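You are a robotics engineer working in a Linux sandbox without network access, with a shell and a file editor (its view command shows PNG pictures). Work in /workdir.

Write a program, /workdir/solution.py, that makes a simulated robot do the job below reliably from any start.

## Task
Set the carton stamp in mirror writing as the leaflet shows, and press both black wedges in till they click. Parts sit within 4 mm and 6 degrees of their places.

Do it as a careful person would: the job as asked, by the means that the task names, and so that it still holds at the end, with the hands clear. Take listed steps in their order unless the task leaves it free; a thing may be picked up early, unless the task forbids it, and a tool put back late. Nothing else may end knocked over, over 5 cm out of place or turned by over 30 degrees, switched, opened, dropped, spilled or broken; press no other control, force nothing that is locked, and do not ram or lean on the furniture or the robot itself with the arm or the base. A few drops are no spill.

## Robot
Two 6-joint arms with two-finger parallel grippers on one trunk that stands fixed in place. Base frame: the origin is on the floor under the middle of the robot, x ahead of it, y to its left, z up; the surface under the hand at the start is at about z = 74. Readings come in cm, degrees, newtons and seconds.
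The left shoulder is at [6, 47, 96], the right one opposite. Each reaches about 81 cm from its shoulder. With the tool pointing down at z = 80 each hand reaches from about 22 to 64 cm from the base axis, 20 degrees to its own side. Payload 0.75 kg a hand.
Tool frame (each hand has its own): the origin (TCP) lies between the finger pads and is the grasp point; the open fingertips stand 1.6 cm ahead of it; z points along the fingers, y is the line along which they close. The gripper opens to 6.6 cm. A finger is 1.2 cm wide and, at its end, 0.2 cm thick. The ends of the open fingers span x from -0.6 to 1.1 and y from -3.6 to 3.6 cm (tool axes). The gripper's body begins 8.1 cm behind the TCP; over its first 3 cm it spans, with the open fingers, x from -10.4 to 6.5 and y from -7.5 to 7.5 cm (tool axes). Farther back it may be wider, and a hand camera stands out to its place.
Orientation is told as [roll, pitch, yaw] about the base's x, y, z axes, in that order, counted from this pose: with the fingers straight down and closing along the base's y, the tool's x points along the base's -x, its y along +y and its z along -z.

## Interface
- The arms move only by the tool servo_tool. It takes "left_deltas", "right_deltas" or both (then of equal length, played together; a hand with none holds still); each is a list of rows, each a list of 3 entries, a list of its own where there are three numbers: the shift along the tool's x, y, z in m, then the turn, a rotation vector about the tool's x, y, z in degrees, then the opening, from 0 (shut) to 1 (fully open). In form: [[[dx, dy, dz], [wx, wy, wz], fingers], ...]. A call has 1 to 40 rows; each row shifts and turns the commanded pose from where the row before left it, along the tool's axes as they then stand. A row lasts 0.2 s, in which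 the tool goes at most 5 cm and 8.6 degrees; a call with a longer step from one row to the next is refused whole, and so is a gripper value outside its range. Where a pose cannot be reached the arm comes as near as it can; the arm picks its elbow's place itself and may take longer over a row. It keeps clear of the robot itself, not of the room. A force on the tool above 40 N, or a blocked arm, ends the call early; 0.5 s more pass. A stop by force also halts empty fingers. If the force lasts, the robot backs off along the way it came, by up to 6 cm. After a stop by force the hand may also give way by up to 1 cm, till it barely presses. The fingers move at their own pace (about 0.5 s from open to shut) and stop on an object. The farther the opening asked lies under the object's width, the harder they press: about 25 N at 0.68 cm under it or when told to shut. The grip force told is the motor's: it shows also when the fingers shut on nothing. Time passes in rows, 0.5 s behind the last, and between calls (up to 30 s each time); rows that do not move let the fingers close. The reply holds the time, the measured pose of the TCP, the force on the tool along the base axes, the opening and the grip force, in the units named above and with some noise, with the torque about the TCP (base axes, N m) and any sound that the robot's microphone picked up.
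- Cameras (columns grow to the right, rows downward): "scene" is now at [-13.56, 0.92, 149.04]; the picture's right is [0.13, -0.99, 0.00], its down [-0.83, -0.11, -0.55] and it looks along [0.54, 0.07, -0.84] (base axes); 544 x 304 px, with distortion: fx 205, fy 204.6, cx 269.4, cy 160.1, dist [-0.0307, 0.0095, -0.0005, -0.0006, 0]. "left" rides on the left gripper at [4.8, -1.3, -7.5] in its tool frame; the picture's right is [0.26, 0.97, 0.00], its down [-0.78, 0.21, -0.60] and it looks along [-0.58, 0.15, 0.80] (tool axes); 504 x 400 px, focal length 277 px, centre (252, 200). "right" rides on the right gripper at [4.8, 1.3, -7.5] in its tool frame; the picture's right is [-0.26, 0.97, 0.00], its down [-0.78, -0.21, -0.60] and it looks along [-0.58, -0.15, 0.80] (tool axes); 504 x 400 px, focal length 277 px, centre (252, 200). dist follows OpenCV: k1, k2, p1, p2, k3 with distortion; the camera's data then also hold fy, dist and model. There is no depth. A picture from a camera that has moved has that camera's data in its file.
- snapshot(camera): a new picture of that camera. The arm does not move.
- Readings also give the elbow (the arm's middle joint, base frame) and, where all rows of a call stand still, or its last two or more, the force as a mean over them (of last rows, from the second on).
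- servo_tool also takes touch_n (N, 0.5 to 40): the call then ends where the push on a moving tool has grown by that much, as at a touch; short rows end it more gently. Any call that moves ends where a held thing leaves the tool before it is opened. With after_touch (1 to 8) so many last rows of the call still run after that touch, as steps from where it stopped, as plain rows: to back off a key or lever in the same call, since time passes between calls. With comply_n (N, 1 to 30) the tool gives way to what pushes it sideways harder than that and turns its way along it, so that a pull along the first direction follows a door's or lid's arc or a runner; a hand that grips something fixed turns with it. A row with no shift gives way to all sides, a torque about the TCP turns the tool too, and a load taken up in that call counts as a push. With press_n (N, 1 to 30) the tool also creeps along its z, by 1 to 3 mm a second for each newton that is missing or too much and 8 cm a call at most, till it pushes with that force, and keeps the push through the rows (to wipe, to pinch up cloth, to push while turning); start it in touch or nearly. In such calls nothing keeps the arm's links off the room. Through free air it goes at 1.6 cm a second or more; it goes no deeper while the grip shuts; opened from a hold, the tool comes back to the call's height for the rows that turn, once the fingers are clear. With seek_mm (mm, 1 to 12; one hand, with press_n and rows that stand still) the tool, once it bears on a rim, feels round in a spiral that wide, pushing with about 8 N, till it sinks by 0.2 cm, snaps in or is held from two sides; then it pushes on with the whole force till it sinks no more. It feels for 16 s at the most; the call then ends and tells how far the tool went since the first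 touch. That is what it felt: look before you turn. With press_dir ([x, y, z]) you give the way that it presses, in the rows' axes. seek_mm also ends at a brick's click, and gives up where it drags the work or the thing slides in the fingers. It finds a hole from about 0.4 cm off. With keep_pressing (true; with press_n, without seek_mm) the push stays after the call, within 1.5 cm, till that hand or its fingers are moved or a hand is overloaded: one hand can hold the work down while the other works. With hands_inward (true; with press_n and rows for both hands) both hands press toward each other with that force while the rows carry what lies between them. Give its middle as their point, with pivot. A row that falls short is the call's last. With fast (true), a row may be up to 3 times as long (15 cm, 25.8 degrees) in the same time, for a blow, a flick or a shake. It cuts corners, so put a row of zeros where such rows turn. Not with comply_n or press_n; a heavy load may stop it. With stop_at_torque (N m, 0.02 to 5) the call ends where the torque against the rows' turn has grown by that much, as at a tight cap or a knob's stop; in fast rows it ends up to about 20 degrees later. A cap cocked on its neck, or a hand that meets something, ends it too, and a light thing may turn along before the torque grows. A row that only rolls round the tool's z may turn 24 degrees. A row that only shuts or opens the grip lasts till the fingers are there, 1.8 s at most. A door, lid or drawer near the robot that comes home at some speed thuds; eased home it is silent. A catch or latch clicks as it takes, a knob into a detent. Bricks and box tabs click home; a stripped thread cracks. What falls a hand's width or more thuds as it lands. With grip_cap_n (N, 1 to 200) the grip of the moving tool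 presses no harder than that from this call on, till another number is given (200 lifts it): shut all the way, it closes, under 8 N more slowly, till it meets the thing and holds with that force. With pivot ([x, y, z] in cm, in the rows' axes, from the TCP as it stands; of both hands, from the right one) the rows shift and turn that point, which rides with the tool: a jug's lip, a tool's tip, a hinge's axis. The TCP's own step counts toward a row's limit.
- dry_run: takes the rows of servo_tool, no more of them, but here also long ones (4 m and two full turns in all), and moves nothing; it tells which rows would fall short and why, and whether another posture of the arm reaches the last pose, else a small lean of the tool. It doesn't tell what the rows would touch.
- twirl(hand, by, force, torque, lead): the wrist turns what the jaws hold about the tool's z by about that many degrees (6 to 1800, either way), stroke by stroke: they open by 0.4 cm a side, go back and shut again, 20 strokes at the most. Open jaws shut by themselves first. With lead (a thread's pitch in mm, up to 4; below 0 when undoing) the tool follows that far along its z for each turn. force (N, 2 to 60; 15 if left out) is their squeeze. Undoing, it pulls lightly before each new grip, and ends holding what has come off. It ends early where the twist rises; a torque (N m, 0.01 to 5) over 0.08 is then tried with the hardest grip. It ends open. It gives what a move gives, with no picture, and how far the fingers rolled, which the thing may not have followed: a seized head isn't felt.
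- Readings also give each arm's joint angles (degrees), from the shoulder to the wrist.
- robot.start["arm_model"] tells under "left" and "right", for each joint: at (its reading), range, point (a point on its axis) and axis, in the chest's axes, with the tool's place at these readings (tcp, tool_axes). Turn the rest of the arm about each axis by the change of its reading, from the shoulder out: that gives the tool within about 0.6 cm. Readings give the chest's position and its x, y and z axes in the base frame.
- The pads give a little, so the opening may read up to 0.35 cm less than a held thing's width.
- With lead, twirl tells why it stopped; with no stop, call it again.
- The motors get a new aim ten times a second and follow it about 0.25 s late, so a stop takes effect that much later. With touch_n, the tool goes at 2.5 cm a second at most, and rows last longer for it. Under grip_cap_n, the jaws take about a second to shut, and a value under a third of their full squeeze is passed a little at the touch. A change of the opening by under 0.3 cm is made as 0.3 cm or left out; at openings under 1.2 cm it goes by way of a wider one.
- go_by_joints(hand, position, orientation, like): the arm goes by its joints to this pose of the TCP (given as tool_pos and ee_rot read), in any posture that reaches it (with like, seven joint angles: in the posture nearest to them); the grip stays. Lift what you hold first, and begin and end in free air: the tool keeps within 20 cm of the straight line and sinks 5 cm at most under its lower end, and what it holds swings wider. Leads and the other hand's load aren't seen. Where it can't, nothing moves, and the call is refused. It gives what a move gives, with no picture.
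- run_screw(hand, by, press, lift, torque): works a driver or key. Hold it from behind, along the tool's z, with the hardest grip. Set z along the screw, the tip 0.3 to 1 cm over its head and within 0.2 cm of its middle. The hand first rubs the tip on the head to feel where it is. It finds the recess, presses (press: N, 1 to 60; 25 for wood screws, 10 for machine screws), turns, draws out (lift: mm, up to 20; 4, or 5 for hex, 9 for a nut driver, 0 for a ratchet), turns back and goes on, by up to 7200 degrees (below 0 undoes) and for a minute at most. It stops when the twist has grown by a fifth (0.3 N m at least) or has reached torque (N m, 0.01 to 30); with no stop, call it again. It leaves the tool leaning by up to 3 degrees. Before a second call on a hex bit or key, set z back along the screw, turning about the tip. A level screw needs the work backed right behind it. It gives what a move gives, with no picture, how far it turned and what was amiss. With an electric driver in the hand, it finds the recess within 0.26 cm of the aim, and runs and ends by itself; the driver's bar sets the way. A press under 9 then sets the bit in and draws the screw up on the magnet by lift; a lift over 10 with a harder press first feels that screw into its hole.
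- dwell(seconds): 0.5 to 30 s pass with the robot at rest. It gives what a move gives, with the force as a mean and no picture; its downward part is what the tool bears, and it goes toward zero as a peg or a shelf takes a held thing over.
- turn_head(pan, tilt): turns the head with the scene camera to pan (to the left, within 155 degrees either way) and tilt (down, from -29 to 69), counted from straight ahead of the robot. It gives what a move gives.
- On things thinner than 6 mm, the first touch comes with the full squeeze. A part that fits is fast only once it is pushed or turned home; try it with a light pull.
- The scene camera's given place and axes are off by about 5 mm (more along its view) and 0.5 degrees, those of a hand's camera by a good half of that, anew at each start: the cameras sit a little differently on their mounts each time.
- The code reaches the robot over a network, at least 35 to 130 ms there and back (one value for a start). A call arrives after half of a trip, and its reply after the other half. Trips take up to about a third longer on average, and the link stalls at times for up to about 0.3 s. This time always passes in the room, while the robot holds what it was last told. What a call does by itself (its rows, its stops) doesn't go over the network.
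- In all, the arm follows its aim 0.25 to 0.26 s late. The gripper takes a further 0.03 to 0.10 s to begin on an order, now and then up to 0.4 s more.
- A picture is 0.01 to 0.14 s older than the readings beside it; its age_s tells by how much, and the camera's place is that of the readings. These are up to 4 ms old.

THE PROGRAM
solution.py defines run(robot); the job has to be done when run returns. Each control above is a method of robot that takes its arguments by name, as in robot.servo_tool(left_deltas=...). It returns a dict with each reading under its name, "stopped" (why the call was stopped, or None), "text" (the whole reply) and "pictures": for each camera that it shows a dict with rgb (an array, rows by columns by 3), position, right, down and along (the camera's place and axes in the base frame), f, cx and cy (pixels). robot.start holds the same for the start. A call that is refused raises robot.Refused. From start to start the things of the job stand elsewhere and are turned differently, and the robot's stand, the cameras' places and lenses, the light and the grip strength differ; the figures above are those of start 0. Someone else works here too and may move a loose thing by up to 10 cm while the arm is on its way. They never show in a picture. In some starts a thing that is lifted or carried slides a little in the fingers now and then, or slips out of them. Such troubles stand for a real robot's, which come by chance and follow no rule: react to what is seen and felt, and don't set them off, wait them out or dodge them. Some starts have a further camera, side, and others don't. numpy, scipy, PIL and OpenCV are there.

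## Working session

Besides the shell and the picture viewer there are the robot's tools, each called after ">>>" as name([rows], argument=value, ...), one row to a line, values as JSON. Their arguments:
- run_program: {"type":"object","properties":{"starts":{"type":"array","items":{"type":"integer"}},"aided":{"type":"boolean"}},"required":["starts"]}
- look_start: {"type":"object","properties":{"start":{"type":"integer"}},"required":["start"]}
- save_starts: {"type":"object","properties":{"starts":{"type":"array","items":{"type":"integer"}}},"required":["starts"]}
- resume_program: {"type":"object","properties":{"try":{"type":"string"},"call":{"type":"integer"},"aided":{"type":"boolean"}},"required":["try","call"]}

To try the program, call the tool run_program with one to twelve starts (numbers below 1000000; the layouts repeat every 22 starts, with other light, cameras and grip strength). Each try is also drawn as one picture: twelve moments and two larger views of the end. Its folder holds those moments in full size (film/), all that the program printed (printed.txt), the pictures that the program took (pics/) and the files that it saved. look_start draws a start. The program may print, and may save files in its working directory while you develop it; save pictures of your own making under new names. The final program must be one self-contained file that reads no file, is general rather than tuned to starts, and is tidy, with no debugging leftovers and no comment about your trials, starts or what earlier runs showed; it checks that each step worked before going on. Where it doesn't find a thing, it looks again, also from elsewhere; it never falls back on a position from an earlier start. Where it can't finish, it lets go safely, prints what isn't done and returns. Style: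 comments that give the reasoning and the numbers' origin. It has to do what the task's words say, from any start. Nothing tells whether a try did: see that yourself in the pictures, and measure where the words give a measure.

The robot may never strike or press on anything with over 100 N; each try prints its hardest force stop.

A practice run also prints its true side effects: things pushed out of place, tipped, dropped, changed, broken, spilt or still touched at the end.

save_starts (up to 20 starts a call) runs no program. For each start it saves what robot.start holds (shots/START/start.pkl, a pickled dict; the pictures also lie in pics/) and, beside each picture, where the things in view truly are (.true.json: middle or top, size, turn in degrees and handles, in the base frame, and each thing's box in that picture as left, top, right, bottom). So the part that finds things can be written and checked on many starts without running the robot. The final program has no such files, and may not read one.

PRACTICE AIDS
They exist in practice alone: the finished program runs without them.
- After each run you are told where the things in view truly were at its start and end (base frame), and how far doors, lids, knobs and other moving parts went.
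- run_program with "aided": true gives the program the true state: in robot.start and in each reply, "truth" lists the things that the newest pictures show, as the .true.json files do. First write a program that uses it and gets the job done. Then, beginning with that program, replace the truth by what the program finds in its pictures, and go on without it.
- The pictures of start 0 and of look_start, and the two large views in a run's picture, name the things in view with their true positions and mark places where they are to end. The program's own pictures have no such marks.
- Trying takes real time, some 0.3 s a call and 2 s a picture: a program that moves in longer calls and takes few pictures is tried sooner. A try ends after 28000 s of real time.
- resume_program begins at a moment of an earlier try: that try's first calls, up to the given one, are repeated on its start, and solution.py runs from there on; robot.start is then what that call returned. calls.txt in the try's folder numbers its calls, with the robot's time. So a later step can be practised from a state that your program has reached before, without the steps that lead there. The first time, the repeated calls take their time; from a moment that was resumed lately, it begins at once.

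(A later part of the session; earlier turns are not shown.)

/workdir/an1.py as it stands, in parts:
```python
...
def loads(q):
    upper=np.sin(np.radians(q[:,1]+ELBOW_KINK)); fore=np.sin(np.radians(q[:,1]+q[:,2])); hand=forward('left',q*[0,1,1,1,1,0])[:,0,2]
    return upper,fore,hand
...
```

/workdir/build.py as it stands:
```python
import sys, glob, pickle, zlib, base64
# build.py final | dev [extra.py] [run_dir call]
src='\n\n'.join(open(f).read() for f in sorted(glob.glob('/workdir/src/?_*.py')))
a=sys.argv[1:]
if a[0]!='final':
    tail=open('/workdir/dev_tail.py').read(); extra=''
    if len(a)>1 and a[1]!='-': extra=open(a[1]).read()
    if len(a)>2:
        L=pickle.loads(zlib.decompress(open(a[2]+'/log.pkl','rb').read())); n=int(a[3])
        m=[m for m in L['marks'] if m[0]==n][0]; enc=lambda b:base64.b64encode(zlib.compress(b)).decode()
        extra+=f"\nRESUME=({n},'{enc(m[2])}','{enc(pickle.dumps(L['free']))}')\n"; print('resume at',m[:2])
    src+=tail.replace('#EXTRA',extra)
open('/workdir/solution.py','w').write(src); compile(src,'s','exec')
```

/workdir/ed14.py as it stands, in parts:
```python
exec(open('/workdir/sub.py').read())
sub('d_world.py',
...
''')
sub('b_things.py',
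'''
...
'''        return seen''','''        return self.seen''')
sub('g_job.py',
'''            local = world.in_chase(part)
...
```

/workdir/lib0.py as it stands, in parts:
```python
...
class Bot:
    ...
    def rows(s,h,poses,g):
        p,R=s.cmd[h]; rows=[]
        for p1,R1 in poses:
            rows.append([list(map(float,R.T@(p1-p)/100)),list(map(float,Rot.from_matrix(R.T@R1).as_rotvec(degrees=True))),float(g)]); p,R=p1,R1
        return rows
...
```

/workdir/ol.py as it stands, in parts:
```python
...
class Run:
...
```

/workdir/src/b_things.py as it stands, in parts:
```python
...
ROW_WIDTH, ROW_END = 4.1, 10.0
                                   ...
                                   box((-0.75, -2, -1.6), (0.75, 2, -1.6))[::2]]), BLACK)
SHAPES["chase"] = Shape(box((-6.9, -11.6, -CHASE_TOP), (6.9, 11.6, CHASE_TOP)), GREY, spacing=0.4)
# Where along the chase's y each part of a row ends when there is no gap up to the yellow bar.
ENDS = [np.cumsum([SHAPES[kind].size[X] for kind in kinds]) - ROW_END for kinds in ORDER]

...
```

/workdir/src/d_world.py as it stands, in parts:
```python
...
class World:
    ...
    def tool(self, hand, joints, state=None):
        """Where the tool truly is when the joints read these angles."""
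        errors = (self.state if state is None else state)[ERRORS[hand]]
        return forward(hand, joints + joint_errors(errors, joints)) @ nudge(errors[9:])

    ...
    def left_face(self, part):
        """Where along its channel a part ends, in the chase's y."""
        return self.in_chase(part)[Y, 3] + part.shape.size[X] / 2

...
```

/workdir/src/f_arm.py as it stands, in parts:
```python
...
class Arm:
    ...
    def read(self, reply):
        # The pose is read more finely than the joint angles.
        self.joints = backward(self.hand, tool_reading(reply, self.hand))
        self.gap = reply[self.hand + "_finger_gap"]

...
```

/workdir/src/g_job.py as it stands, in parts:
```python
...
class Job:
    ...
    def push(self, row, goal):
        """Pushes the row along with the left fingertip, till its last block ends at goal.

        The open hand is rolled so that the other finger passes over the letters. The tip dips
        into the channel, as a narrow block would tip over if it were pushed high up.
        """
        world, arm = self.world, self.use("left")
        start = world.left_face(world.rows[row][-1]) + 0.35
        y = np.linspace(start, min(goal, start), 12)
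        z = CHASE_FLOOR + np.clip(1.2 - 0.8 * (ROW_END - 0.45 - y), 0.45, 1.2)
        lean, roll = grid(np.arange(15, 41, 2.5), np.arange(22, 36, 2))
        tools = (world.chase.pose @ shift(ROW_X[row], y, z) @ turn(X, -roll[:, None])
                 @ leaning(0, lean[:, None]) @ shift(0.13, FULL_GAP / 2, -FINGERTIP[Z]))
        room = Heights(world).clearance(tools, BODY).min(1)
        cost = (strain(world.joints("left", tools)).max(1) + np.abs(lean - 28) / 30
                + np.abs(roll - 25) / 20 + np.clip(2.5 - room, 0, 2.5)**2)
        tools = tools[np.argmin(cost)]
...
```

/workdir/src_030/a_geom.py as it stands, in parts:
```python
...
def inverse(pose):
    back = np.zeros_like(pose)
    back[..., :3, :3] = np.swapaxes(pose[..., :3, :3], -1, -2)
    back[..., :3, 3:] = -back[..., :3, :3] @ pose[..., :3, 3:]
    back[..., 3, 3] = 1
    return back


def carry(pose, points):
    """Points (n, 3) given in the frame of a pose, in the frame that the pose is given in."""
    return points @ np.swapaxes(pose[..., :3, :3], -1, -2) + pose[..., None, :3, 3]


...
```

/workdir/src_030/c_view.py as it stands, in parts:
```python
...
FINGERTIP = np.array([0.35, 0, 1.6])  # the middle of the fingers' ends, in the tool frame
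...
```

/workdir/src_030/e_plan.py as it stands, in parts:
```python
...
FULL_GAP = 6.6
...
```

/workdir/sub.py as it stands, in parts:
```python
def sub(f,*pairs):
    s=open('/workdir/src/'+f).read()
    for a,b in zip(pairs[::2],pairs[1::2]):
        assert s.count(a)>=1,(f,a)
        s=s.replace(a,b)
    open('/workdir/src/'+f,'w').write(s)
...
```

```bash
cd /workdir && python - <<'E'
exec(open('/workdir/ol.py').read())
for d in sorted(glob.glob('runs/02[234]_*')+glob.glob('runs/030*')):
    R=Run(d)
    for n,name,pk in R.L['marks']:
        if name=='block_home':
            W=pickle.loads(pk).world; F=R.L['follows']; row=int(len(W.rows[0])==8); p=W.rows[row][-1]
            i=[i for i,f in enumerate(F) if f['n']>n and not f['free']][0]; f=F[i-1]
            e=(W.tool('left',f['q'])-W.tool('left',f['path'][-1]))[:3,3]
            tip=lambda q:carry(inverse(W.chase.pose)@W.tool('left',q),np.array([[-0.13,-FULL_GAP/2,FINGERTIP[Z]]]))[0]
            if e[2]>0.35: print(d[5:],n,row,p.kind,p.pushes,'face %.2f'%W.left_face(p),e,tip(f['q']),tip(F[i]['q']),tip(F[i]['path'][-1]),R.calls[f['n']][3]['left_wrist_force'])
E
```

```text
022_start15 33 0 F 0 face 8.46 [ 0.42 -0.11  1.26] [3.77 8.69 1.97] [3.2  1.57 0.26] [3.27 1.3  0.55] [10.9, -10.1, 2.9]
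022_start6 193 0 I 0 face 8.87 [ 0.29 -0.02  0.59] [3.56 9.18 1.62] [3.2  2.77 0.71] [3.27 2.7  0.55] [5.6, -4.6, -0.8]
022_start6 384 1 S 0 face 7.18 [ 0.19 -0.14  0.35] [-3.07  7.38  0.89] [-3.14  2.89  0.67] [-3.27  2.8   0.55] [8.1, -9.2, -2.0]
023_start41 188 0 E 3 face 8.34 [ 0.47 -0.37  1.68] [3.81 8.29 2.28] [4.39 7.4  2.3 ] [3.27 7.05 0.55] [-2.1, 3.7, 4.7]
023_start41 281 1 G 0 face 7.24 [ 0.11 -0.19  0.39] [-3.16  7.39  0.93] [-3.3   0.25  0.52] [-3.27  0.1   0.55] [7.6, -8.6, -2.1]
024_start1004 375 1 S 0 face 7.90 [ 0.31 -0.13  0.38] [-2.93  8.1   0.92] [-3.19  5.55  0.65] [-3.27  5.5   0.55] [7.3, -8.4, -1.9]
024_start1007 122 0 I 0 face 9.06 [ 0.21 -0.1   0.35] [3.49 9.29 1.53] [3.25 2.9  0.48] [3.27 2.7  0.55] [7.1, -6.5, -0.7]
024_start1009 32 0 F 0 face 8.94 [ 0.12 -0.2   0.35] [3.41 9.09 1.45] [3.34 1.45 0.29] [3.27 1.3  0.55] [11.1, -9.8, -1.4]
030_start2008 257 1 G 0 face 7.33 [ 0.25 -0.07  0.38] [-3.01  7.6   0.92] [-3.18 -0.04  0.82] [-3.27  0.1   0.55] [1.7, -2.5, -2.1]
030_start9 346 1 A 0 face 7.19 [ 0.47 -0.45  1.8 ] [-2.69  7.05  2.34] [-2.65  0.05  2.34] [-3.27  0.1   0.55] [2.8, -4.6, 6.8]
030_start9 430 1 goblet 4 face 8.78 [ 0.13 -0.49  1.63] [-3.05  8.6   2.58] [-2.81  6.95  2.35] [-3.27  7.05  0.55] [-9.1, 11.3, 6.7]
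```

```bash
cd /workdir && cat > ed15.py <<'E'
exec(open('/workdir/sub.py').read())
sub('g_job.py',
'''        start = world.left_face(world.rows[row][-1]) + 0.35
''',
'''        # The tip may come down 0.5 cm off its aim, so it keeps as clear as the end wall allows.
        face = world.left_face(world.rows[row][-1])
        start = np.clip(ROW_END - 0.55, face + 0.35, face + 0.7)
''')
sub('b_things.py',
'''spacing=0.4)
# Where along''','''spacing=0.4)

# Where along''')
E
python ed15.py && awk 'length>100' src/*.py; python build.py dev - ; sed -n '/    def push/,/    def wedge_home/p' src/g_job.py
```

```text
    def push(self, row, goal):
        """Pushes the row along with the left fingertip, till its last block ends at goal.

        The open hand is rolled so that the other finger passes over the letters. The tip dips
        into the channel, as a narrow block would tip over if it were pushed high up.
        """
        world, arm = self.world, self.use("left")
        # The tip may come down 0.5 cm off its aim, so it keeps as clear as the end wall allows.
        face = world.left_face(world.rows[row][-1])
        start = np.clip(ROW_END - 0.55, face + 0.35, face + 0.7)
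        y = np.linspace(start, min(goal, start), 12)
        z = CHASE_FLOOR + np.clip(1.2 - 0.8 * (ROW_END - 0.45 - y), 0.45, 1.2)
        lean, roll = grid(np.arange(15, 41, 2.5), np.arange(22, 36, 2))
        tools = (world.chase.pose @ shift(ROW_X[row], y, z) @ turn(X, -roll[:, None])
                 @ leaning(0, lean[:, None]) @ shift(0.13, FULL_GAP / 2, -FINGERTIP[Z]))
        room = Heights(world).clearance(tools, BODY).min(1)
        cost = (strain(world.joints("left", tools)).max(1) + np.abs(lean - 28) / 30
                + np.abs(roll - 25) / 20 + np.clip(2.5 - room, 0, 2.5)**2)
        tools = tools[np.argmin(cost)]
        # From the pose of loading it is a short glide, in which the wrist rolls by some 40 degrees.
        above = world.joints("left", raised(tools[0], 2.5))
        if apart(arm.tool(), tools[0])[0] > 8 or np.abs(above - arm.joints).max() > 70:
            arm.travel(above, FULL_GAP)
        arm.opening = 1.0
        arm.glide([raised(tools[0], 2.2), tools[0]], pace=2)
        # On top of the block it would stand at least 1.1 cm too high, and push nothing.
        if arm.tool()[Z, 3] < tools[0][Z, 3] + 0.7:
            arm.glide(tools[1:], pace=0.8, free=False)
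            world.settle(row, goal + 0.1)
            # It backs off before it rises, lest the pad lift the block's edge.
            arm.glide([shift(*0.7 * world.chase.pose[:3, Y]) @ arm.tool()], pace=0.4, free=False)
        arm.rise(4)

    def block_home(self, row):
        """Pushes a row's last block to its place, and looks whether it has got there."""
        world, part = self.world, self.world.rows[row][-1]
        # The left hand does not reach to the yellow bar, so a row's first blocks go only as far
        # as its fourth one's place, and push each other home.
        count = max(4, len(world.rows[row]))
        goal = ENDS[row][count - 1]
        # The soft arm may stop short, so each further push aims farther. The next block's push
        # closes a gap, too; only the last one has to leave the wedge its 0.2 cm of play.
        further = 0.15 * min(part.pushes, 3)
        part.pushes += 1
        self.push(row, goal - 0.1 - further)
        if part in self.arm.look() or self.inspect(part):
            part.home = world.left_face(part) < goal + further + (0.2 if count == 7 else 0.5)
        else:
            world.forget(part)

    def wedge_home(self, row):
```

>>> run_program(starts=[9,41,2002,2011,2012,2013,2014,2015,2016,2017,2018,2019], aided=true)

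```text
start 9: the program ran to its end; ended at 957 s after 450 calls; force stops 0; side effects: none; picture: runs/031_start9/film.png
truly, at the start (base frame, cm): letter f block middle [45.7, 24.1, 75.2], turned -130.0 degrees; letter r block middle [52.7, 28.1, 75.2], turned 138.0 degrees; letter a block middle [69.2, -15.4, 75.2], turned -160.0 degrees; letter g block middle [63.3, -22.0, 75.2], turned 36.0 degrees; letter i block middle [43.2, 12.9, 75.2], turned 90.0 degrees; letter l block middle [34.2, -0.5, 75.2], turned 157.0 degrees; letter e block middle [55.9, -35.7, 75.2], turned 122.0 degrees; arrow block middle [39.8, 2.1, 75.2], turned -2.0 degrees; letter g block middle [52.1, 14.5, 75.2], turned 14.0 degrees; letter l block middle [57.6, 21.9, 75.2], turned 90.0 degrees; letter a block middle [37.5, -28.8, 75.2], turned -39.0 degrees; letter s block middle [68.2, -8.3, 75.2], turned -165.0 degrees; letter s block middle [55.6, -27.4, 75.2], turned 85.0 degrees; goblet block middle [37.3, -6.9, 75.2], turned 160.0 degrees; locking wedge middle [46.2, -51.6, 75.1], turned 76.0 degrees; locking wedge middle [33.2, -14.2, 75.1], turned 16.0 degrees
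truly, at the end (base frame, cm): letter f block middle [57.3, -13.8, 76.6], turned -90.0 degrees; letter r block middle [57.3, -11.2, 76.6], turned -90.0 degrees; letter a block middle [50.7, -6.4, 76.6], turned -90.0 degrees; letter g block middle [50.7, -11.7, 76.6], turned -90.0 degrees; letter i block middle [57.3, -2.9, 76.6], turned 90.0 degrees; letter l block middle [57.3, -1.1, 76.6], turned -90.0 degrees; letter e block middle [57.3, 1.3, 76.6], turned -90.0 degrees; arrow block middle [50.7, -14.1, 76.6], turned -90.0 degrees; letter g block middle [57.3, -5.1, 76.6], turned -90.0 degrees; letter l block middle [50.7, -9.1, 76.6], turned -90.0 degrees; letter a block middle [57.3, -8.2, 76.6], turned -90.0 degrees; letter s block middle [50.7, -3.4, 76.6], turned 90.0 degrees; letter s block middle [50.7, -0.7, 76.6], turned -90.0 degrees; goblet block middle [50.7, 1.6, 76.6], turned -90.0 degrees; locking wedge middle [57.3, 3.9, 77.0], turned -90.0 degrees; locking wedge middle [50.7, 3.9, 77.0], turned 90.0 degrees
faults 0 []
calls 450 looks 96 t 956.8 cpu 60 MB 315

start 41: the program ran to its end; ended at 945 s after 450 calls; force stops 0; side effects: none; picture: runs/031_start41/film.png
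truly, at the start (base frame, cm): letter f block middle [50.9, 35.4, 75.2], turned -153.0 degrees; letter r block middle [38.6, 9.2, 75.2], turned 174.0 degrees; letter a block middle [41.3, -30.2, 75.2], turned -54.0 degrees; letter g block middle [29.9, -18.5, 75.2], turned -2.0 degrees; letter i block middle [63.6, 17.0, 75.2], turned -78.0 degrees; letter l block middle [44.6, 34.7, 75.2], turned 16.0 degrees; letter e block middle [63.3, -35.1, 75.2], turned -125.0 degrees; arrow block middle [66.5, -16.5, 75.2], turned -98.0 degrees; letter g block middle [49.6, 10.5, 75.2], turned -23.0 degrees; letter l block middle [57.4, 18.4, 75.2], turned 121.0 degrees; letter a block middle [52.9, -28.8, 75.2], turned -27.0 degrees; letter s block middle [49.8, 20.8, 75.2], turned -45.0 degrees; letter s block middle [48.2, -43.1, 75.2], turned -19.0 degrees; goblet block middle [40.5, -9.2, 75.2], turned -43.0 degrees; locking wedge middle [49.4, -21.6, 75.1], turned 19.0 degrees; locking wedge middle [40.4, -45.1, 75.1], turned -42.0 degrees
truly, at the end (base frame, cm): letter f block middle [57.3, -13.8, 76.6], turned -90.0 degrees; letter r block middle [57.3, -11.2, 76.6], turned -90.0 degrees; letter a block middle [57.3, -8.2, 76.6], turned -90.0 degrees; letter g block middle [50.7, -11.7, 76.6], turned -90.0 degrees; letter i block middle [57.3, -2.9, 76.6], turned -90.0 degrees; letter l block middle [57.3, -1.1, 76.6], turned -90.0 degrees; letter e block middle [57.3, 1.3, 76.6], turned -90.0 degrees; arrow block middle [50.7, -14.1, 76.6], turned -90.0 degrees; letter g block middle [57.3, -5.1, 76.6], turned -90.0 degrees; letter l block middle [50.7, -9.1, 76.6], turned -90.0 degrees; letter a block middle [50.7, -6.4, 76.6], turned -90.0 degrees; letter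 s block middle [50.7, -3.4, 76.6], turned -90.0 degrees; letter s block middle [50.7, -0.7, 76.6], turned 90.0 degrees; goblet block middle [50.7, 1.6, 76.6], turned -90.0 degrees; locking wedge middle [50.7, 3.9, 77.0], turned 90.0 degrees; locking wedge middle [57.3, 3.9, 77.0], turned -90.0 degrees
faults 0 []
calls 450 looks 98 t 945.2 cpu 61 MB 272

start 2002: the program ran to its end; ended at 841 s after 414 calls; force stops 0; side effects: none; picture: runs/031_start2002/film.png
truly, at the start (base frame, cm): letter f block middle [37.9, 18.8, 75.2], turned -40.0 degrees; letter r block middle [27.3, 37.2, 75.2], turned 102.0 degrees; letter a block middle [43.4, 3.6, 75.2], turned -180.0 degrees; letter g block middle [45.2, -33.3, 75.2], turned -13.0 degrees; letter i block middle [33.8, 6.0, 75.2], turned -177.0 degrees; letter l block middle [44.0, 45.7, 75.2], turned 19.0 degrees; letter e block middle [38.3, -2.2, 75.2], turned 12.0 degrees; arrow block middle [43.5, 35.6, 75.2], turned 158.0 degrees; letter g block middle [49.4, 24.7, 75.2], turned -98.0 degrees; letter l block middle [34.3, 27.8, 75.2], turned -81.0 degrees; letter a block middle [65.4, 16.3, 75.2], turned 65.0 degrees; letter s block middle [66.2, 23.4, 75.2], turned 23.0 degrees; letter s block middle [39.4, -9.2, 75.2], turned -167.0 degrees; goblet block middle [57.5, -20.9, 75.2], turned 162.0 degrees; locking wedge middle [54.0, -32.8, 75.1], turned -161.0 degrees; locking wedge middle [30.0, -11.4, 75.1], turned -36.0 degrees
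truly, at the end (base frame, cm): letter f block middle [57.3, -3.8, 76.6], turned -90.0 degrees; letter r block middle [57.3, -1.2, 76.6], turned -90.0 degrees; letter a block middle [57.3, 1.8, 76.6], turned -90.0 degrees; letter g block middle [50.7, -1.7, 76.6], turned -90.0 degrees; letter i block middle [57.3, 7.1, 76.6], turned -90.0 degrees; letter l block middle [57.3, 8.9, 76.6], turned -90.0 degrees; letter e block middle [57.3, 11.3, 76.6], turned -90.0 degrees; arrow block middle [50.7, -4.1, 76.6], turned -90.0 degrees; letter g block middle [57.3, 4.9, 76.6], turned -90.0 degrees; letter l block middle [50.7, 0.9, 76.6], turned -90.0 degrees; letter a block middle [50.7, 3.6, 76.6], turned -90.0 degrees; letter s block middle [50.7, 6.6, 76.6], turned 90.0 degrees; letter s block middle [50.7, 9.3, 76.6], turned -90.0 degrees; goblet block middle [50.7, 11.6, 76.6], turned -90.0 degrees; locking wedge middle [50.7, 13.9, 77.0], turned 90.0 degrees; locking wedge middle [57.3, 13.9, 77.0], turned 91.0 degrees
faults 0 []
calls 414 looks 94 t 840.5 cpu 53 MB 273

start 2011: the program ran to its end; ended at 956 s after 447 calls; force stops 0; side effects: none; picture: runs/031_start2011/film.png
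truly, at the start (base frame, cm): letter f block middle [45.7, 24.1, 75.2], turned -130.0 degrees; letter r block middle [52.7, 28.1, 75.2], turned 138.0 degrees; letter a block middle [69.2, -15.4, 75.2], turned -160.0 degrees; letter g block middle [63.3, -22.0, 75.2], turned 36.0 degrees; letter i block middle [43.2, 12.9, 75.2], turned 90.0 degrees; letter l block middle [34.2, -0.5, 75.2], turned 157.0 degrees; letter e block middle [55.9, -35.7, 75.2], turned 122.0 degrees; arrow block middle [39.8, 2.1, 75.2], turned -2.0 degrees; letter g block middle [52.1, 14.5, 75.2], turned 14.0 degrees; letter l block middle [57.6, 21.9, 75.2], turned 90.0 degrees; letter a block middle [37.5, -28.8, 75.2], turned -39.0 degrees; letter s block middle [68.2, -8.3, 75.2], turned -165.0 degrees; letter s block middle [55.6, -27.4, 75.2], turned 85.0 degrees; goblet block middle [37.3, -6.9, 75.2], turned 160.0 degrees; locking wedge middle [46.2, -51.6, 75.1], turned 76.0 degrees; locking wedge middle [33.2, -14.2, 75.1], turned 16.0 degrees
truly, at the end (base frame, cm): letter f block middle [57.3, -13.8, 76.6], turned -90.0 degrees; letter r block middle [57.3, -11.2, 76.6], turned -90.0 degrees; letter a block middle [50.7, -6.4, 76.6], turned -90.0 degrees; letter g block middle [50.7, -11.7, 76.6], turned -90.0 degrees; letter i block middle [57.3, -2.9, 76.6], turned 90.0 degrees; letter l block middle [57.3, -1.1, 76.6], turned -90.0 degrees; letter e block middle [57.3, 1.3, 76.6], turned -90.0 degrees; arrow block middle [50.7, -14.1, 76.6], turned -90.0 degrees; letter g block middle [57.3, -5.1, 76.6], turned -90.0 degrees; letter l block middle [50.7, -9.1, 76.6], turned -90.0 degrees; letter a block middle [57.3, -8.2, 76.6], turned -90.0 degrees; letter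 s block middle [50.7, -3.4, 76.6], turned 90.0 degrees; letter s block middle [50.7, -0.7, 76.6], turned -90.0 degrees; goblet block middle [50.7, 1.6, 76.6], turned -90.0 degrees; locking wedge middle [50.7, 3.9, 77.0], turned 90.0 degrees; locking wedge middle [57.3, 3.9, 77.0], turned 90.0 degrees
faults 0 []
calls 447 looks 99 t 956.1 cpu 62 MB 306

start 2012: the program ran to its end; ended at 953 s after 463 calls; force stops 0; side effects: none; picture: runs/031_start2012/film.png
truly, at the start (base frame, cm): letter f block middle [46.3, 26.8, 75.2], turned -149.0 degrees; letter r block middle [44.3, 12.3, 75.2], turned 63.0 degrees; letter a block middle [42.7, -21.3, 75.2], turned 7.0 degrees; letter g block middle [58.7, -32.1, 75.2], turned 163.0 degrees; letter i block middle [41.4, -9.6, 75.2], turned 154.0 degrees; letter l block middle [65.6, -12.9, 75.2], turned -115.0 degrees; letter e block middle [63.8, -22.2, 75.2], turned 104.0 degrees; arrow block middle [37.7, 16.4, 75.2], turned -167.0 degrees; letter g block middle [65.9, 11.7, 75.2], turned -133.0 degrees; letter l block middle [51.9, 30.4, 75.2], turned 2.0 degrees; letter a block middle [74.5, -23.6, 75.2], turned 36.0 degrees; letter s block middle [38.1, 34.5, 75.2], turned 133.0 degrees; letter s block middle [35.9, -29.5, 75.2], turned -106.0 degrees; goblet block middle [26.7, -27.6, 75.2], turned -127.0 degrees; locking wedge middle [55.0, -21.6, 75.1], turned -126.0 degrees; locking wedge middle [43.7, -27.9, 75.1], turned 113.0 degrees
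truly, at the end (base frame, cm): letter f block middle [57.3, -13.8, 76.6], turned -90.0 degrees; letter r block middle [57.3, -11.2, 76.6], turned -90.0 degrees; letter a block middle [57.3, -8.2, 76.6], turned -90.0 degrees; letter g block middle [50.7, -11.7, 76.6], turned -90.0 degrees; letter i block middle [57.3, -2.9, 76.6], turned 90.0 degrees; letter l block middle [50.7, -9.1, 76.6], turned -90.0 degrees; letter e block middle [57.3, 1.3, 76.6], turned -90.0 degrees; arrow block middle [50.7, -14.1, 76.6], turned -90.0 degrees; letter g block middle [57.3, -5.1, 76.6], turned -90.0 degrees; letter l block middle [57.3, -1.1, 76.6], turned -90.0 degrees; letter a block middle [50.7, -6.4, 76.6], turned -90.0 degrees; letter s block middle [50.7, -3.4, 76.6], turned 90.0 degrees; letter s block middle [50.7, -0.7, 76.6], turned 90.0 degrees; goblet block middle [50.7, 1.6, 76.6], turned -90.0 degrees; locking wedge middle [50.7, 3.9, 77.0], turned 90.0 degrees; locking wedge middle [57.3, 3.9, 77.0], turned -91.0 degrees
faults 0 []
calls 463 looks 96 t 952.9 cpu 60 MB 273

start 2013: the program ran to its end; ended at 853 s after 427 calls; force stops 0; side effects: none; picture: runs/031_start2013/film.png
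truly, at the start (base frame, cm): letter f block middle [30.1, 24.6, 75.2], turned -75.0 degrees; letter r block middle [62.9, 28.0, 75.2], turned 69.0 degrees; letter a block middle [60.7, -29.4, 75.2], turned 101.0 degrees; letter g block middle [45.4, -28.0, 75.2], turned -53.0 degrees; letter i block middle [66.5, 8.9, 75.2], turned 7.0 degrees; letter l block middle [43.5, 26.0, 75.2], turned 51.0 degrees; letter e block middle [42.2, -2.7, 75.2], turned -121.0 degrees; arrow block middle [67.0, -14.3, 75.2], turned -167.0 degrees; letter g block middle [55.1, 16.0, 75.2], turned -147.0 degrees; letter l block middle [53.0, 26.6, 75.2], turned -12.0 degrees; letter a block middle [33.8, -5.1, 75.2], turned -119.0 degrees; letter s block middle [48.2, 33.8, 75.2], turned -66.0 degrees; letter s block middle [43.8, -18.2, 75.2], turned -9.0 degrees; goblet block middle [66.4, -23.7, 75.2], turned 92.0 degrees; locking wedge middle [41.4, -42.1, 75.1], turned 33.0 degrees; locking wedge middle [35.2, 6.1, 75.1], turned -71.0 degrees
truly, at the end (base frame, cm): letter f block middle [57.3, -13.8, 76.6], turned -90.0 degrees; letter r block middle [57.3, -11.2, 76.6], turned -90.0 degrees; letter a block middle [50.7, -6.4, 76.6], turned -90.0 degrees; letter g block middle [50.7, -11.7, 76.6], turned -90.0 degrees; letter i block middle [57.3, -2.9, 76.6], turned 90.0 degrees; letter l block middle [57.3, -1.1, 76.6], turned -90.0 degrees; letter e block middle [57.3, 1.3, 76.6], turned -90.0 degrees; arrow block middle [50.7, -14.1, 76.6], turned -90.0 degrees; letter g block middle [57.3, -5.1, 76.6], turned -90.0 degrees; letter l block middle [50.7, -9.1, 76.6], turned -90.0 degrees; letter a block middle [57.3, -8.2, 76.6], turned -90.0 degrees; letter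 s block middle [50.7, -3.4, 76.6], turned -90.0 degrees; letter s block middle [50.7, -0.7, 76.6], turned -90.0 degrees; goblet block middle [50.7, 1.7, 76.6], turned -89.0 degrees; locking wedge middle [50.7, 3.9, 77.0], turned 90.0 degrees; locking wedge middle [57.3, 3.9, 77.0], turned 90.0 degrees
faults 0 []
calls 427 looks 93 t 853.4 cpu 54 MB 272

start 2014: the program ran to its end; ended at 857 s after 407 calls; force stops 0; side effects: none; picture: runs/031_start2014/film.png
truly, at the start (base frame, cm): letter f block middle [57.2, 36.0, 75.2], turned 88.0 degrees; letter r block middle [43.0, 21.0, 75.2], turned -92.0 degrees; letter a block middle [36.3, -25.9, 75.2], turned -120.0 degrees; letter g block middle [47.1, -41.2, 75.2], turned 39.0 degrees; letter i block middle [50.7, 25.5, 75.2], turned -150.0 degrees; letter l block middle [57.3, 27.1, 75.2], turned -73.0 degrees; letter e block middle [39.8, -18.9, 75.2], turned 160.0 degrees; arrow block middle [38.9, 3.3, 75.2], turned -132.0 degrees; letter g block middle [43.9, 38.9, 75.2], turned 141.0 degrees; letter l block middle [34.8, 20.1, 75.2], turned -152.0 degrees; letter a block middle [41.6, -4.1, 75.2], turned 56.0 degrees; letter s block middle [35.8, 9.8, 75.2], turned 88.0 degrees; letter s block middle [56.1, -34.8, 75.2], turned 70.0 degrees; goblet block middle [55.6, -22.4, 75.2], turned 151.0 degrees; locking wedge middle [37.7, -10.4, 75.1], turned 94.0 degrees; locking wedge middle [67.0, 16.1, 75.1], turned -2.0 degrees
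truly, at the end (base frame, cm): letter f block middle [57.3, -3.8, 76.6], turned -90.0 degrees; letter r block middle [57.3, -1.2, 76.6], turned -90.0 degrees; letter a block middle [57.3, 1.8, 76.6], turned -90.0 degrees; letter g block middle [50.7, -1.7, 76.6], turned -90.0 degrees; letter i block middle [57.3, 7.1, 76.6], turned -90.0 degrees; letter l block middle [57.3, 8.9, 76.6], turned -90.0 degrees; letter e block middle [57.3, 11.3, 76.6], turned -90.0 degrees; arrow block middle [50.7, -4.1, 76.6], turned -90.0 degrees; letter g block middle [57.3, 4.9, 76.6], turned -90.0 degrees; letter l block middle [50.7, 0.9, 76.6], turned -90.0 degrees; letter a block middle [50.7, 3.6, 76.6], turned -90.0 degrees; letter s block middle [50.7, 6.6, 76.6], turned -90.0 degrees; letter s block middle [50.7, 9.3, 76.6], turned -90.0 degrees; goblet block middle [50.7, 11.6, 76.6], turned -90.0 degrees; locking wedge middle [50.7, 13.9, 77.0], turned 91.0 degrees; locking wedge middle [57.3, 13.9, 77.0], turned 90.0 degrees
faults 0 []
calls 407 looks 89 t 856.5 cpu 54 MB 273

start 2015: the program ran to its end; ended at 881 s after 434 calls; force stops 0; side effects: none; picture: runs/031_start2015/film.png
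truly, at the start (base frame, cm): letter f block middle [51.0, 25.5, 75.2], turned -123.0 degrees; letter r block middle [31.3, 9.8, 75.2], turned 150.0 degrees; letter a block middle [35.1, -15.2, 75.2], turned -36.0 degrees; letter g block middle [29.3, -22.5, 75.2], turned -122.0 degrees; letter i block middle [40.0, 18.2, 75.2], turned 97.0 degrees; letter l block middle [48.7, 33.0, 75.2], turned -97.0 degrees; letter e block middle [46.2, -29.0, 75.2], turned 8.0 degrees; arrow block middle [23.3, 8.8, 75.2], turned 30.0 degrees; letter g block middle [40.0, 2.4, 75.2], turned -86.0 degrees; letter l block middle [58.4, 23.3, 75.2], turned -19.0 degrees; letter a block middle [67.2, 8.4, 75.2], turned -116.0 degrees; letter s block middle [66.5, 17.6, 75.2], turned 125.0 degrees; letter s block middle [63.5, -30.4, 75.2], turned -56.0 degrees; goblet block middle [55.0, -25.5, 75.2], turned 88.0 degrees; locking wedge middle [61.9, -17.3, 75.1], turned -53.0 degrees; locking wedge middle [45.9, -16.3, 75.1], turned -21.0 degrees
truly, at the end (base frame, cm): letter f block middle [57.3, -8.8, 76.6], turned -90.0 degrees; letter r block middle [57.3, -6.2, 76.6], turned -90.0 degrees; letter a block middle [57.3, -3.2, 76.6], turned -90.0 degrees; letter g block middle [50.7, -6.7, 76.6], turned -90.0 degrees; letter i block middle [57.3, 2.1, 76.6], turned -90.0 degrees; letter l block middle [57.3, 3.9, 76.6], turned -90.0 degrees; letter e block middle [57.3, 6.3, 76.6], turned -90.0 degrees; arrow block middle [50.7, -9.1, 76.6], turned -90.0 degrees; letter g block middle [57.3, -0.1, 76.6], turned -90.0 degrees; letter l block middle [50.7, -4.1, 76.6], turned -90.0 degrees; letter a block middle [50.7, -1.4, 76.6], turned -90.0 degrees; letter s block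 middle [50.7, 4.3, 76.6], turned -90.0 degrees; letter s block middle [50.7, 1.6, 76.6], turned -90.0 degrees; goblet block middle [50.7, 6.6, 76.6], turned -90.0 degrees; locking wedge middle [50.7, 8.9, 77.0], turned 90.0 degrees; locking wedge middle [57.3, 8.9, 77.0], turned -90.0 degrees
faults 0 []
calls 434 looks 97 t 880.7 cpu 56 MB 272

start 2016: the program ran to its end; ended at 965 s after 452 calls; force stops 0; side effects: none; picture: runs/031_start2016/film.png
truly, at the start (base frame, cm): letter f block middle [46.4, 35.6, 75.2], turned -127.0 degrees; letter r block middle [59.1, 21.1, 75.2], turned -94.0 degrees; letter a block middle [29.9, -27.0, 75.2], turned -125.0 degrees; letter g block middle [39.1, -27.4, 75.2], turned -66.0 degrees; letter i block middle [70.3, 28.7, 75.2], turned 94.0 degrees; letter l block middle [37.3, 11.5, 75.2], turned 42.0 degrees; letter e block middle [45.0, -40.1, 75.2], turned 44.0 degrees; arrow block middle [34.1, -5.7, 75.2], turned 60.0 degrees; letter g block middle [53.1, 14.0, 75.2], turned -153.0 degrees; letter l block middle [39.7, 32.0, 75.2], turned -1.0 degrees; letter a block middle [43.2, 0.0, 75.2], turned 6.0 degrees; letter s block middle [65.8, 23.0, 75.2], turned 8.0 degrees; letter s block middle [68.2, -16.1, 75.2], turned -135.0 degrees; goblet block middle [37.5, -48.8, 75.2], turned 10.0 degrees; locking wedge middle [54.7, -35.0, 75.1], turned 141.0 degrees; locking wedge middle [58.9, -43.3, 75.1], turned -100.0 degrees
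truly, at the end (base frame, cm): letter f block middle [57.3, -13.8, 76.6], turned -90.0 degrees; letter r block middle [57.3, -11.2, 76.6], turned -90.0 degrees; letter a block middle [50.7, -6.4, 76.6], turned -90.0 degrees; letter g block middle [50.7, -11.7, 76.6], turned -90.0 degrees; letter i block middle [57.3, -2.9, 76.6], turned 90.0 degrees; letter l block middle [50.7, -9.1, 76.6], turned -90.0 degrees; letter e block middle [57.3, 1.3, 76.6], turned -90.0 degrees; arrow block middle [50.7, -14.1, 76.6], turned -90.0 degrees; letter g block middle [57.3, -5.1, 76.6], turned -90.0 degrees; letter l block middle [57.3, -1.1, 76.6], turned -90.0 degrees; letter a block middle [57.3, -8.2, 76.6], turned -90.0 degrees; letter s block middle [50.7, -3.4, 76.6], turned -90.0 degrees; letter s block middle [50.7, -0.7, 76.6], turned 90.0 degrees; goblet block middle [50.7, 1.6, 76.6], turned -90.0 degrees; locking wedge middle [57.3, 3.9, 77.0], turned 90.0 degrees; locking wedge middle [50.7, 3.9, 77.0], turned 90.0 degrees
faults 0 []
calls 452 looks 101 t 965.2 cpu 58 MB 272

start 2017: the program ran to its end; ended at 973 s after 471 calls; force stops 0; side effects: none; picture: runs/031_start2017/film.png
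truly, at the start (base frame, cm): letter f block middle [54.1, 27.8, 75.2], turned 30.0 degrees; letter r block middle [38.7, 9.9, 75.2], turned 179.0 degrees; letter a block middle [64.0, -38.4, 75.2], turned -162.0 degrees; letter g block middle [42.0, -29.8, 75.2], turned 0.0 degrees; letter i block middle [67.1, 7.5, 75.2], turned 72.0 degrees; letter l block middle [40.9, 1.8, 75.2], turned -1.0 degrees; letter e block middle [32.8, -38.4, 75.2], turned -80.0 degrees; arrow block middle [45.9, 12.1, 75.2], turned 80.0 degrees; letter g block middle [38.6, -16.8, 75.2], turned -120.0 degrees; letter l block middle [53.6, 18.3, 75.2], turned 93.0 degrees; letter a block middle [51.1, -45.4, 75.2], turned -45.0 degrees; letter s block middle [68.4, -10.5, 75.2], turned -135.0 degrees; letter s block middle [44.2, -23.5, 75.2], turned -78.0 degrees; goblet block middle [67.8, -17.9, 75.2], turned -36.0 degrees; locking wedge middle [59.8, -24.6, 75.1], turned -50.0 degrees; locking wedge middle [32.1, -2.7, 75.1], turned 83.0 degrees
truly, at the end (base frame, cm): letter f block middle [57.3, -13.8, 76.6], turned -90.0 degrees; letter r block middle [57.3, -11.2, 76.6], turned -90.0 degrees; letter a block middle [50.7, -6.4, 76.6], turned -90.0 degrees; letter g block middle [50.7, -11.7, 76.6], turned -90.0 degrees; letter i block middle [57.3, -2.9, 76.6], turned -90.0 degrees; letter l block middle [57.3, -1.1, 76.6], turned -90.0 degrees; letter e block middle [57.3, 1.3, 76.6], turned -90.0 degrees; arrow block middle [50.7, -14.1, 76.6], turned -90.0 degrees; letter g block middle [57.3, -5.1, 76.6], turned -90.0 degrees; letter l block middle [50.7, -9.1, 76.6], turned -90.0 degrees; letter a block middle [57.3, -8.2, 76.6], turned -90.0 degrees; letter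 s block middle [50.7, -0.7, 76.6], turned 90.0 degrees; letter s block middle [50.7, -3.4, 76.6], turned 90.0 degrees; goblet block middle [50.7, 1.6, 76.6], turned -90.0 degrees; locking wedge middle [50.7, 3.9, 77.0], turned 90.0 degrees; locking wedge middle [57.3, 3.9, 77.0], turned 90.0 degrees
faults 0 []
calls 471 looks 101 t 973.1 cpu 71 MB 457

start 2018: the program ran to its end; ended at 834 s after 407 calls; force stops 0; side effects: none; picture: runs/031_start2018/film.png
truly, at the start (base frame, cm): letter f block middle [44.2, 42.9, 75.2], turned 29.0 degrees; letter r block middle [53.1, 21.0, 75.2], turned -178.0 degrees; letter a block middle [49.6, -31.4, 75.2], turned -130.0 degrees; letter g block middle [67.1, -14.2, 75.2], turned 33.0 degrees; letter i block middle [69.4, 24.1, 75.2], turned -93.0 degrees; letter l block middle [63.6, 21.4, 75.2], turned -105.0 degrees; letter e block middle [37.1, 9.9, 75.2], turned 70.0 degrees; arrow block middle [43.1, 6.5, 75.2], turned -91.0 degrees; letter g block middle [45.6, 29.8, 75.2], turned -10.0 degrees; letter l block middle [28.2, 24.4, 75.2], turned 144.0 degrees; letter a block middle [50.6, -24.7, 75.2], turned 87.0 degrees; letter s block middle [63.9, 38.1, 75.2], turned 51.0 degrees; letter s block middle [45.2, -18.3, 75.2], turned 138.0 degrees; goblet block middle [73.8, -27.0, 75.2], turned 178.0 degrees; locking wedge middle [40.6, -10.2, 75.1], turned -131.0 degrees; locking wedge middle [62.0, -20.5, 75.1], turned -94.0 degrees
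truly, at the end (base frame, cm): letter f block middle [57.3, -8.8, 76.6], turned -90.0 degrees; letter r block middle [57.3, -6.2, 76.6], turned -90.0 degrees; letter a block middle [57.3, -3.2, 76.6], turned -90.0 degrees; letter g block middle [50.7, -6.7, 76.6], turned -90.0 degrees; letter i block middle [57.3, 2.1, 76.6], turned -90.0 degrees; letter l block middle [50.7, -4.1, 76.6], turned -90.0 degrees; letter e block middle [57.3, 6.3, 76.6], turned -90.0 degrees; arrow block middle [50.7, -9.1, 76.6], turned -90.0 degrees; letter g block middle [57.3, -0.1, 76.6], turned -90.0 degrees; letter l block middle [57.3, 3.9, 76.6], turned -90.0 degrees; letter a block middle [50.7, -1.4, 76.6], turned -90.0 degrees; letter s block middle [50.7, 1.6, 76.6], turned 90.0 degrees; letter s block middle [50.7, 4.3, 76.6], turned 90.0 degrees; goblet block middle [50.7, 6.7, 76.6], turned -90.0 degrees; locking wedge middle [50.7, 8.9, 77.0], turned 90.0 degrees; locking wedge middle [57.3, 8.9, 77.0], turned 90.0 degrees
faults 0 []
calls 407 looks 88 t 834.5 cpu 52 MB 273

start 2019: the program ran to its end; ended at 934 s after 447 calls; force stops 0; side effects: none; picture: runs/031_start2019/film.png
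truly, at the start (base frame, cm): letter f block middle [54.9, 27.7, 75.2], turned 180.0 degrees; letter r block middle [44.2, 13.1, 75.2], turned -149.0 degrees; letter g block middle [41.9, -19.9, 75.2], turned 127.0 degrees; letter i block middle [36.3, 14.8, 75.2], turned -34.0 degrees; letter l block middle [56.9, 11.7, 75.2], turned -13.0 degrees; letter e block middle [51.9, -22.0, 75.2], turned 169.0 degrees; arrow block middle [56.8, 42.8, 75.2], turned 70.0 degrees; letter g block middle [60.9, 23.2, 75.2], turned 164.0 degrees; letter l block middle [38.7, -3.2, 75.2], turned 21.0 degrees; letter a block middle [75.5, -24.5, 75.2], turned -178.0 degrees; letter s block middle [47.1, 23.2, 75.2], turned -69.0 degrees; letter s block middle [62.6, -31.9, 75.2], turned 15.0 degrees; goblet block middle [53.2, -29.1, 75.2], turned -168.0 degrees; locking wedge middle [42.4, -34.5, 75.1], turned 72.0 degrees; locking wedge middle [41.0, 5.9, 75.1], turned -71.0 degrees; stamp chase middle [54.0, -5.0, 75.2], turned -90.0 degrees
truly, at the end (base frame, cm): letter f block middle [57.3, -13.8, 76.6], turned -90.0 degrees; letter r block middle [57.3, -11.2, 76.6], turned -90.0 degrees; letter a block middle [57.3, -8.2, 76.6], turned -90.0 degrees; letter g block middle [57.3, -5.1, 76.6], turned -90.0 degrees; letter i block middle [57.3, -2.9, 76.6], turned 90.0 degrees; letter l block middle [50.7, -9.1, 76.6], turned -90.0 degrees; letter e block middle [57.3, 1.3, 76.6], turned -90.0 degrees; arrow block middle [50.7, -14.1, 76.6], turned -90.0 degrees; letter g block middle [50.7, -11.7, 76.6], turned -90.0 degrees; letter l block middle [57.3, -1.1, 76.6], turned -90.0 degrees; letter a block middle [50.7, -6.4, 76.6], turned -90.0 degrees; letter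 s block middle [50.7, -3.4, 76.6], turned 90.0 degrees; letter s block middle [50.7, -0.7, 76.6], turned 90.0 degrees; goblet block middle [50.7, 1.6, 76.6], turned -90.0 degrees; locking wedge middle [50.7, 3.9, 77.0], turned 90.0 degrees; locking wedge middle [57.3, 3.9, 77.0], turned 90.0 degrees
faults 0 []
calls 447 looks 98 t 934.0 cpu 57 MB 273
```

```bash
cd /workdir; for s in 9 41 2002 2011 2012 2013 2014 2015 2016 2017 2018 2019; do python lg.py 031_start$s | grep -v -e ORIENT -e " lower " -e askew | cut -c1-160; grep -c "heard: snap" runs/031_start$s/log.txt; done; sed -i "s#glob.glob('runs/02\[234\]_\*')+glob.glob('runs/03\*')#glob.glob('runs/'+sys.argv[1]+'*')#" t18.py; python t18.py 031; grep -h "heard" runs/03[01]*/log.txt | sed 's/^ *[0-9]* *//' | sort | uniq -c; cat runs/031_start2013/printed.txt; ls runs/031_start2013
```

```text
031_start9 loads 2222222222222222
2
031_start41 loads 2222222322222222
37 FORGET R [38.19 9.12 75.25] <pick R>
2
031_start2002 loads 2232222222222222
40 FORGET R [26.78 37.07 75.25] <pick R>
2
031_start2011 loads 2222222222222222
6 FORGET S [67.57 -9.55 75.25] <survey >
2
031_start2012 loads 2222222222222222
8 off A[ 0.9 -2.2 0. ] A[ 1.2 -1.8 0. ] 3.1s <survey >
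2
031_start2013 loads 2222222222222222
3 off arrow[-1.1 -2.2 0. ] G[-0.5 -1.8 0. ] <survey >
2
031_start2014 loads 2222222222222222
381 FORGET wedge [36. 10. 75.6] <pick wedge>
2
031_start2015 loads 2222222222222222
2
031_start2016 loads 21222222222222222
44 FORGET R [59.51 20.52 75.25] <pick R>
52 UPSET something is in the way <load R>
2
031_start2017 loads 2222222222222222
124 FORGET I [67.36 6.79 75.25] <pick I>
124 RESCUE I [64.7 -0. 75.3] sure 0.0 <pick I>
2
031_start2018 loads 2222222222222222
171 off S[-0.8 -1.8 0. ] <pick wedge>
2
031_start2019 loads 2222222222222222
26 off F*[ 1.1 0.3 -0. ] <load F> +29
44 off R*[ 1. 0.3 -0.2] <load R> +47
73 off A*[ 1. 0.4 -0.1] <load A> +77 +317 +321
106 off G*[ 1. 0.4 -0.1] <load G> +254 +258
121 off I*[ 1.1 0.4 -0.2] <load I> +125
153 off L*[1. 0.5 0. ] <load L> +282
183 off E*[ 1. 0.5 -0. ] <load E> +187
204 off wedge*[ 1. 0.4 -0.3] <load wedge>
236 UPSET out of reach <pick G>
335 off S*[ 1. 0.3 -0.1] <load S> +338 +364 +367
383 off goblet*[1. 0.4 0.1] <set_down goblet>
2
[((0, 1, False), 12), ((0, 2, False), 12), ((0, 3, False), 12), ((0, 4, False), 12), ((0, 5, False), 12), ((0, 6, False), 12), ((0, 7, False), 12), ((1, 1, False), 12), ((1, 2, False), 12), ((1, 3, False), 12), ((1, 4, False), 12), ((1, 5, False), 12), ((1, 6, False), 12), ((1, 7, False), 12)]
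     48 TEXT heard: snap
faults 0 []
calls 427 looks 93 t 853.4 cpu 54 MB 272
calls.txt
film
film.png
log.pkl
log.txt
pics
printed.txt
solution.py
```

View /workdir/runs/031_start2013/film.png

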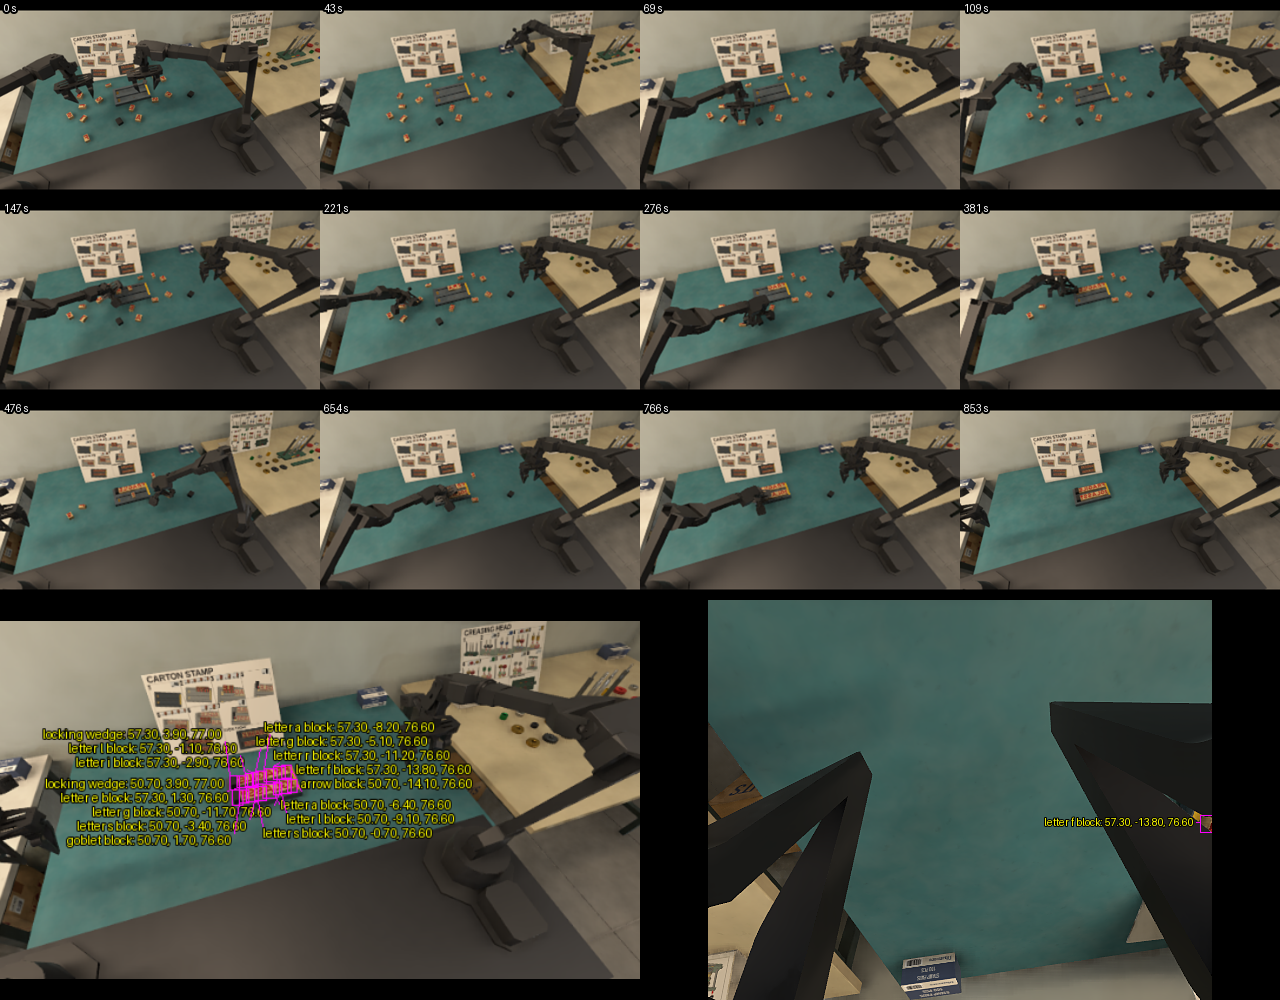

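```bash
cd /workdir && python lg.py 031_start2016 44 64; echo; python lg.py 031_start2019 230 248; echo; python lg.py 031_start2017 120 142; python - <<'E'
exec(open('/workdir/ol.py').read())
R=Run('runs/031_start2016')
for f in R.L['follows']:
    if 47<=f['n']<=55: print(f['n'],f['path'][-1],f['q']-f['path'][-1],R.calls[f['n']][2],R.calls[f['n']][3]['left_tool_pos'],R.calls[f['n']][3]['left_wrist_force'])
E
cp -r src src_031; python build.py final; wc solution.py; python -c "import ast;ast.parse(open('solution.py').read())"; grep -n -i -E "open\(|truth|pickle|start [0-9]|trial[s]? (run|show)|debug" solution.py
```

```text
44 FORGET R [59.51 20.52 75.25] / 44 look l R / 44 pick -> False / 44 PICK R [52. 18.8 75.2] left w2.8 sk0 cost 1.9 q[ 40. 40. 98. -63. 27. -89.] goal None / 46 look l G R / 46 TAKE R [51.9 18.9 75.2] left w2.8 sk0 cost 1.9 q[ 40. 41. 98. -64. 27. -87.] goal None / 48 grip 2.69 / 49 LOAD 0 / 51 look l R / 52 UPSET something is in the way / 52 RECOVER / 53 grip 2.69 / 54 PUT_ASIDE / 54 SET_DOWN / 56 look l ar G A / 59 PICK R [34. 3. 76.] left w2.8 sk0 cost 3.1 q[ 38. 56. 73. 57. 76. -129.] goal None / 61 look l ar G R / 61 TAKE R [34.1 2.9 76. ] left w2.8 sk0 cost 3.1 q[ 38. 56. 74. 58. 74. -129.] goal None / 63 grip 2.69 / 64 LOAD 0

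234 look l F R A ar S go / 234 PICK G [61.6 23.9 75.2] left w3.0 sk0 cost 2.4 q[16. 69. 32. 19. 80. 87.] goal None / 236 look l G / 236 TAKE G [61.6 23.6 75.2] left w3.0 sk0 cost 2.4 q[16. 70. 30. 19. 82. 87.] goal None / 236 UPSET out of reach / 236 RECOVER / 237 PICK G [61.6 23.6 75.2] left w4.0 sk0 cost 1.8 q[ 25. 47. 81. -14. 24. -160.] goal [36. 10. 75.2] / 239 look l L S G / 239 TAKE G [61.5 23.7 75.2] left w4.0 sk0 cost 1.8 q[ 25. 47. 82. -14. 24. -160.] goal [36. 10. 75.2] / 241 grip 3.87 / 242 SET_DOWN / 244 look l G / 247 PICK G [36. 10. 75.2] left w3.0 sk0 cost 0.2 q[43. 58. 59. 18. 88. 37.] goal None

122 look l F R A G S go G S / 122 PICK I [67.4 6.8 75.2] left w1.4 sk0 cost 6.0 q[ 38. 66. 50. -48. 22. 51.] goal [36. 10. 75.2] / 124 FORGET I [67.36 6.79 75.25] / 124 look l I / 124 pick -> False / 124 RESCUE I [64.7 -0. 75.3] sure 0.0 / 126 look l S go I / 126 TAKE I [64.7 0. 75.3] left w1.4 sk18 cost 13.8 q[ 41. 69. 44. -18. 19. 27.] goal None / 128 grip 1.3 / 129 PUT_ASIDE / 129 SET_DOWN / 131 look l L / 134 PICK I [36. 10. 75.2] left w1.4 sk0 cost 1.4 q[45. 63. 50. 11. 97. 24.] goal None / 136 look l ar I / 136 TAKE I [36.1 9.6 75.3] left w1.4 sk0 cost 1.4 q[45. 63. 48. 10. 97. 23.] goal None / 138 grip 1.27 / 139 LOAD 0 / 141 look l I R A G S
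47 [ 40.42  40.51  98.28 -64.13  27.05 -86.98] [ 0.   -0.09  0.07  0.07 -0.2   0.07] {'left_deltas': 8, 'fast': False} [51.28, 19.09, 76.38] [-1.1, -0.1, -2.5]
49 [ 40.46  36.29  98.63 -57.71  28.9  -93.95] [-0.03 -0.11  0.07 -0.12  0.25  0.36] {'left_deltas': 6, 'fast': False} [51.31, 19.21, 79.52] [2.6, -3.7, -2.8]
50 [  48.06   61.62   44.6   -31.4    50.34 -116.64] [-0.09  0.39 -1.16  0.24  0.61 -0.49] {'left_deltas': 12, 'fast': True} [56.69, 2.74, 80.64] [1.0, -1.5, -1.1]
52 [  47.15   60.22   49.61  -29.5    44.9  -116.55] [-0.23  1.13 -0.26 -0.38  0.02 -0.02] {'left_deltas': 5, 'fast': False} [56.33, 3.46, 78.08] [3.6, -0.9, -5.7]
54 [  46.93   57.42   49.11  -27.9    48.57 -119.23] [-0.03 -0.35  0.11  0.22  0.07 -0.07] {'left_deltas': 7, 'fast': False} [56.31, 3.44, 82.41] [0.5, -0.4, -3.1]
55 [  38.05   51.58   77.71   59.01   73.64 -128.41] [-0.02 -0.14  0.24 -0.21 -0.01 -0.04] {'left_deltas': 23, 'fast': True} [34.05, 4.25, 79.72] [-3.1, 2.0, -1.8]
  2242  14656 115776 solution.py
```

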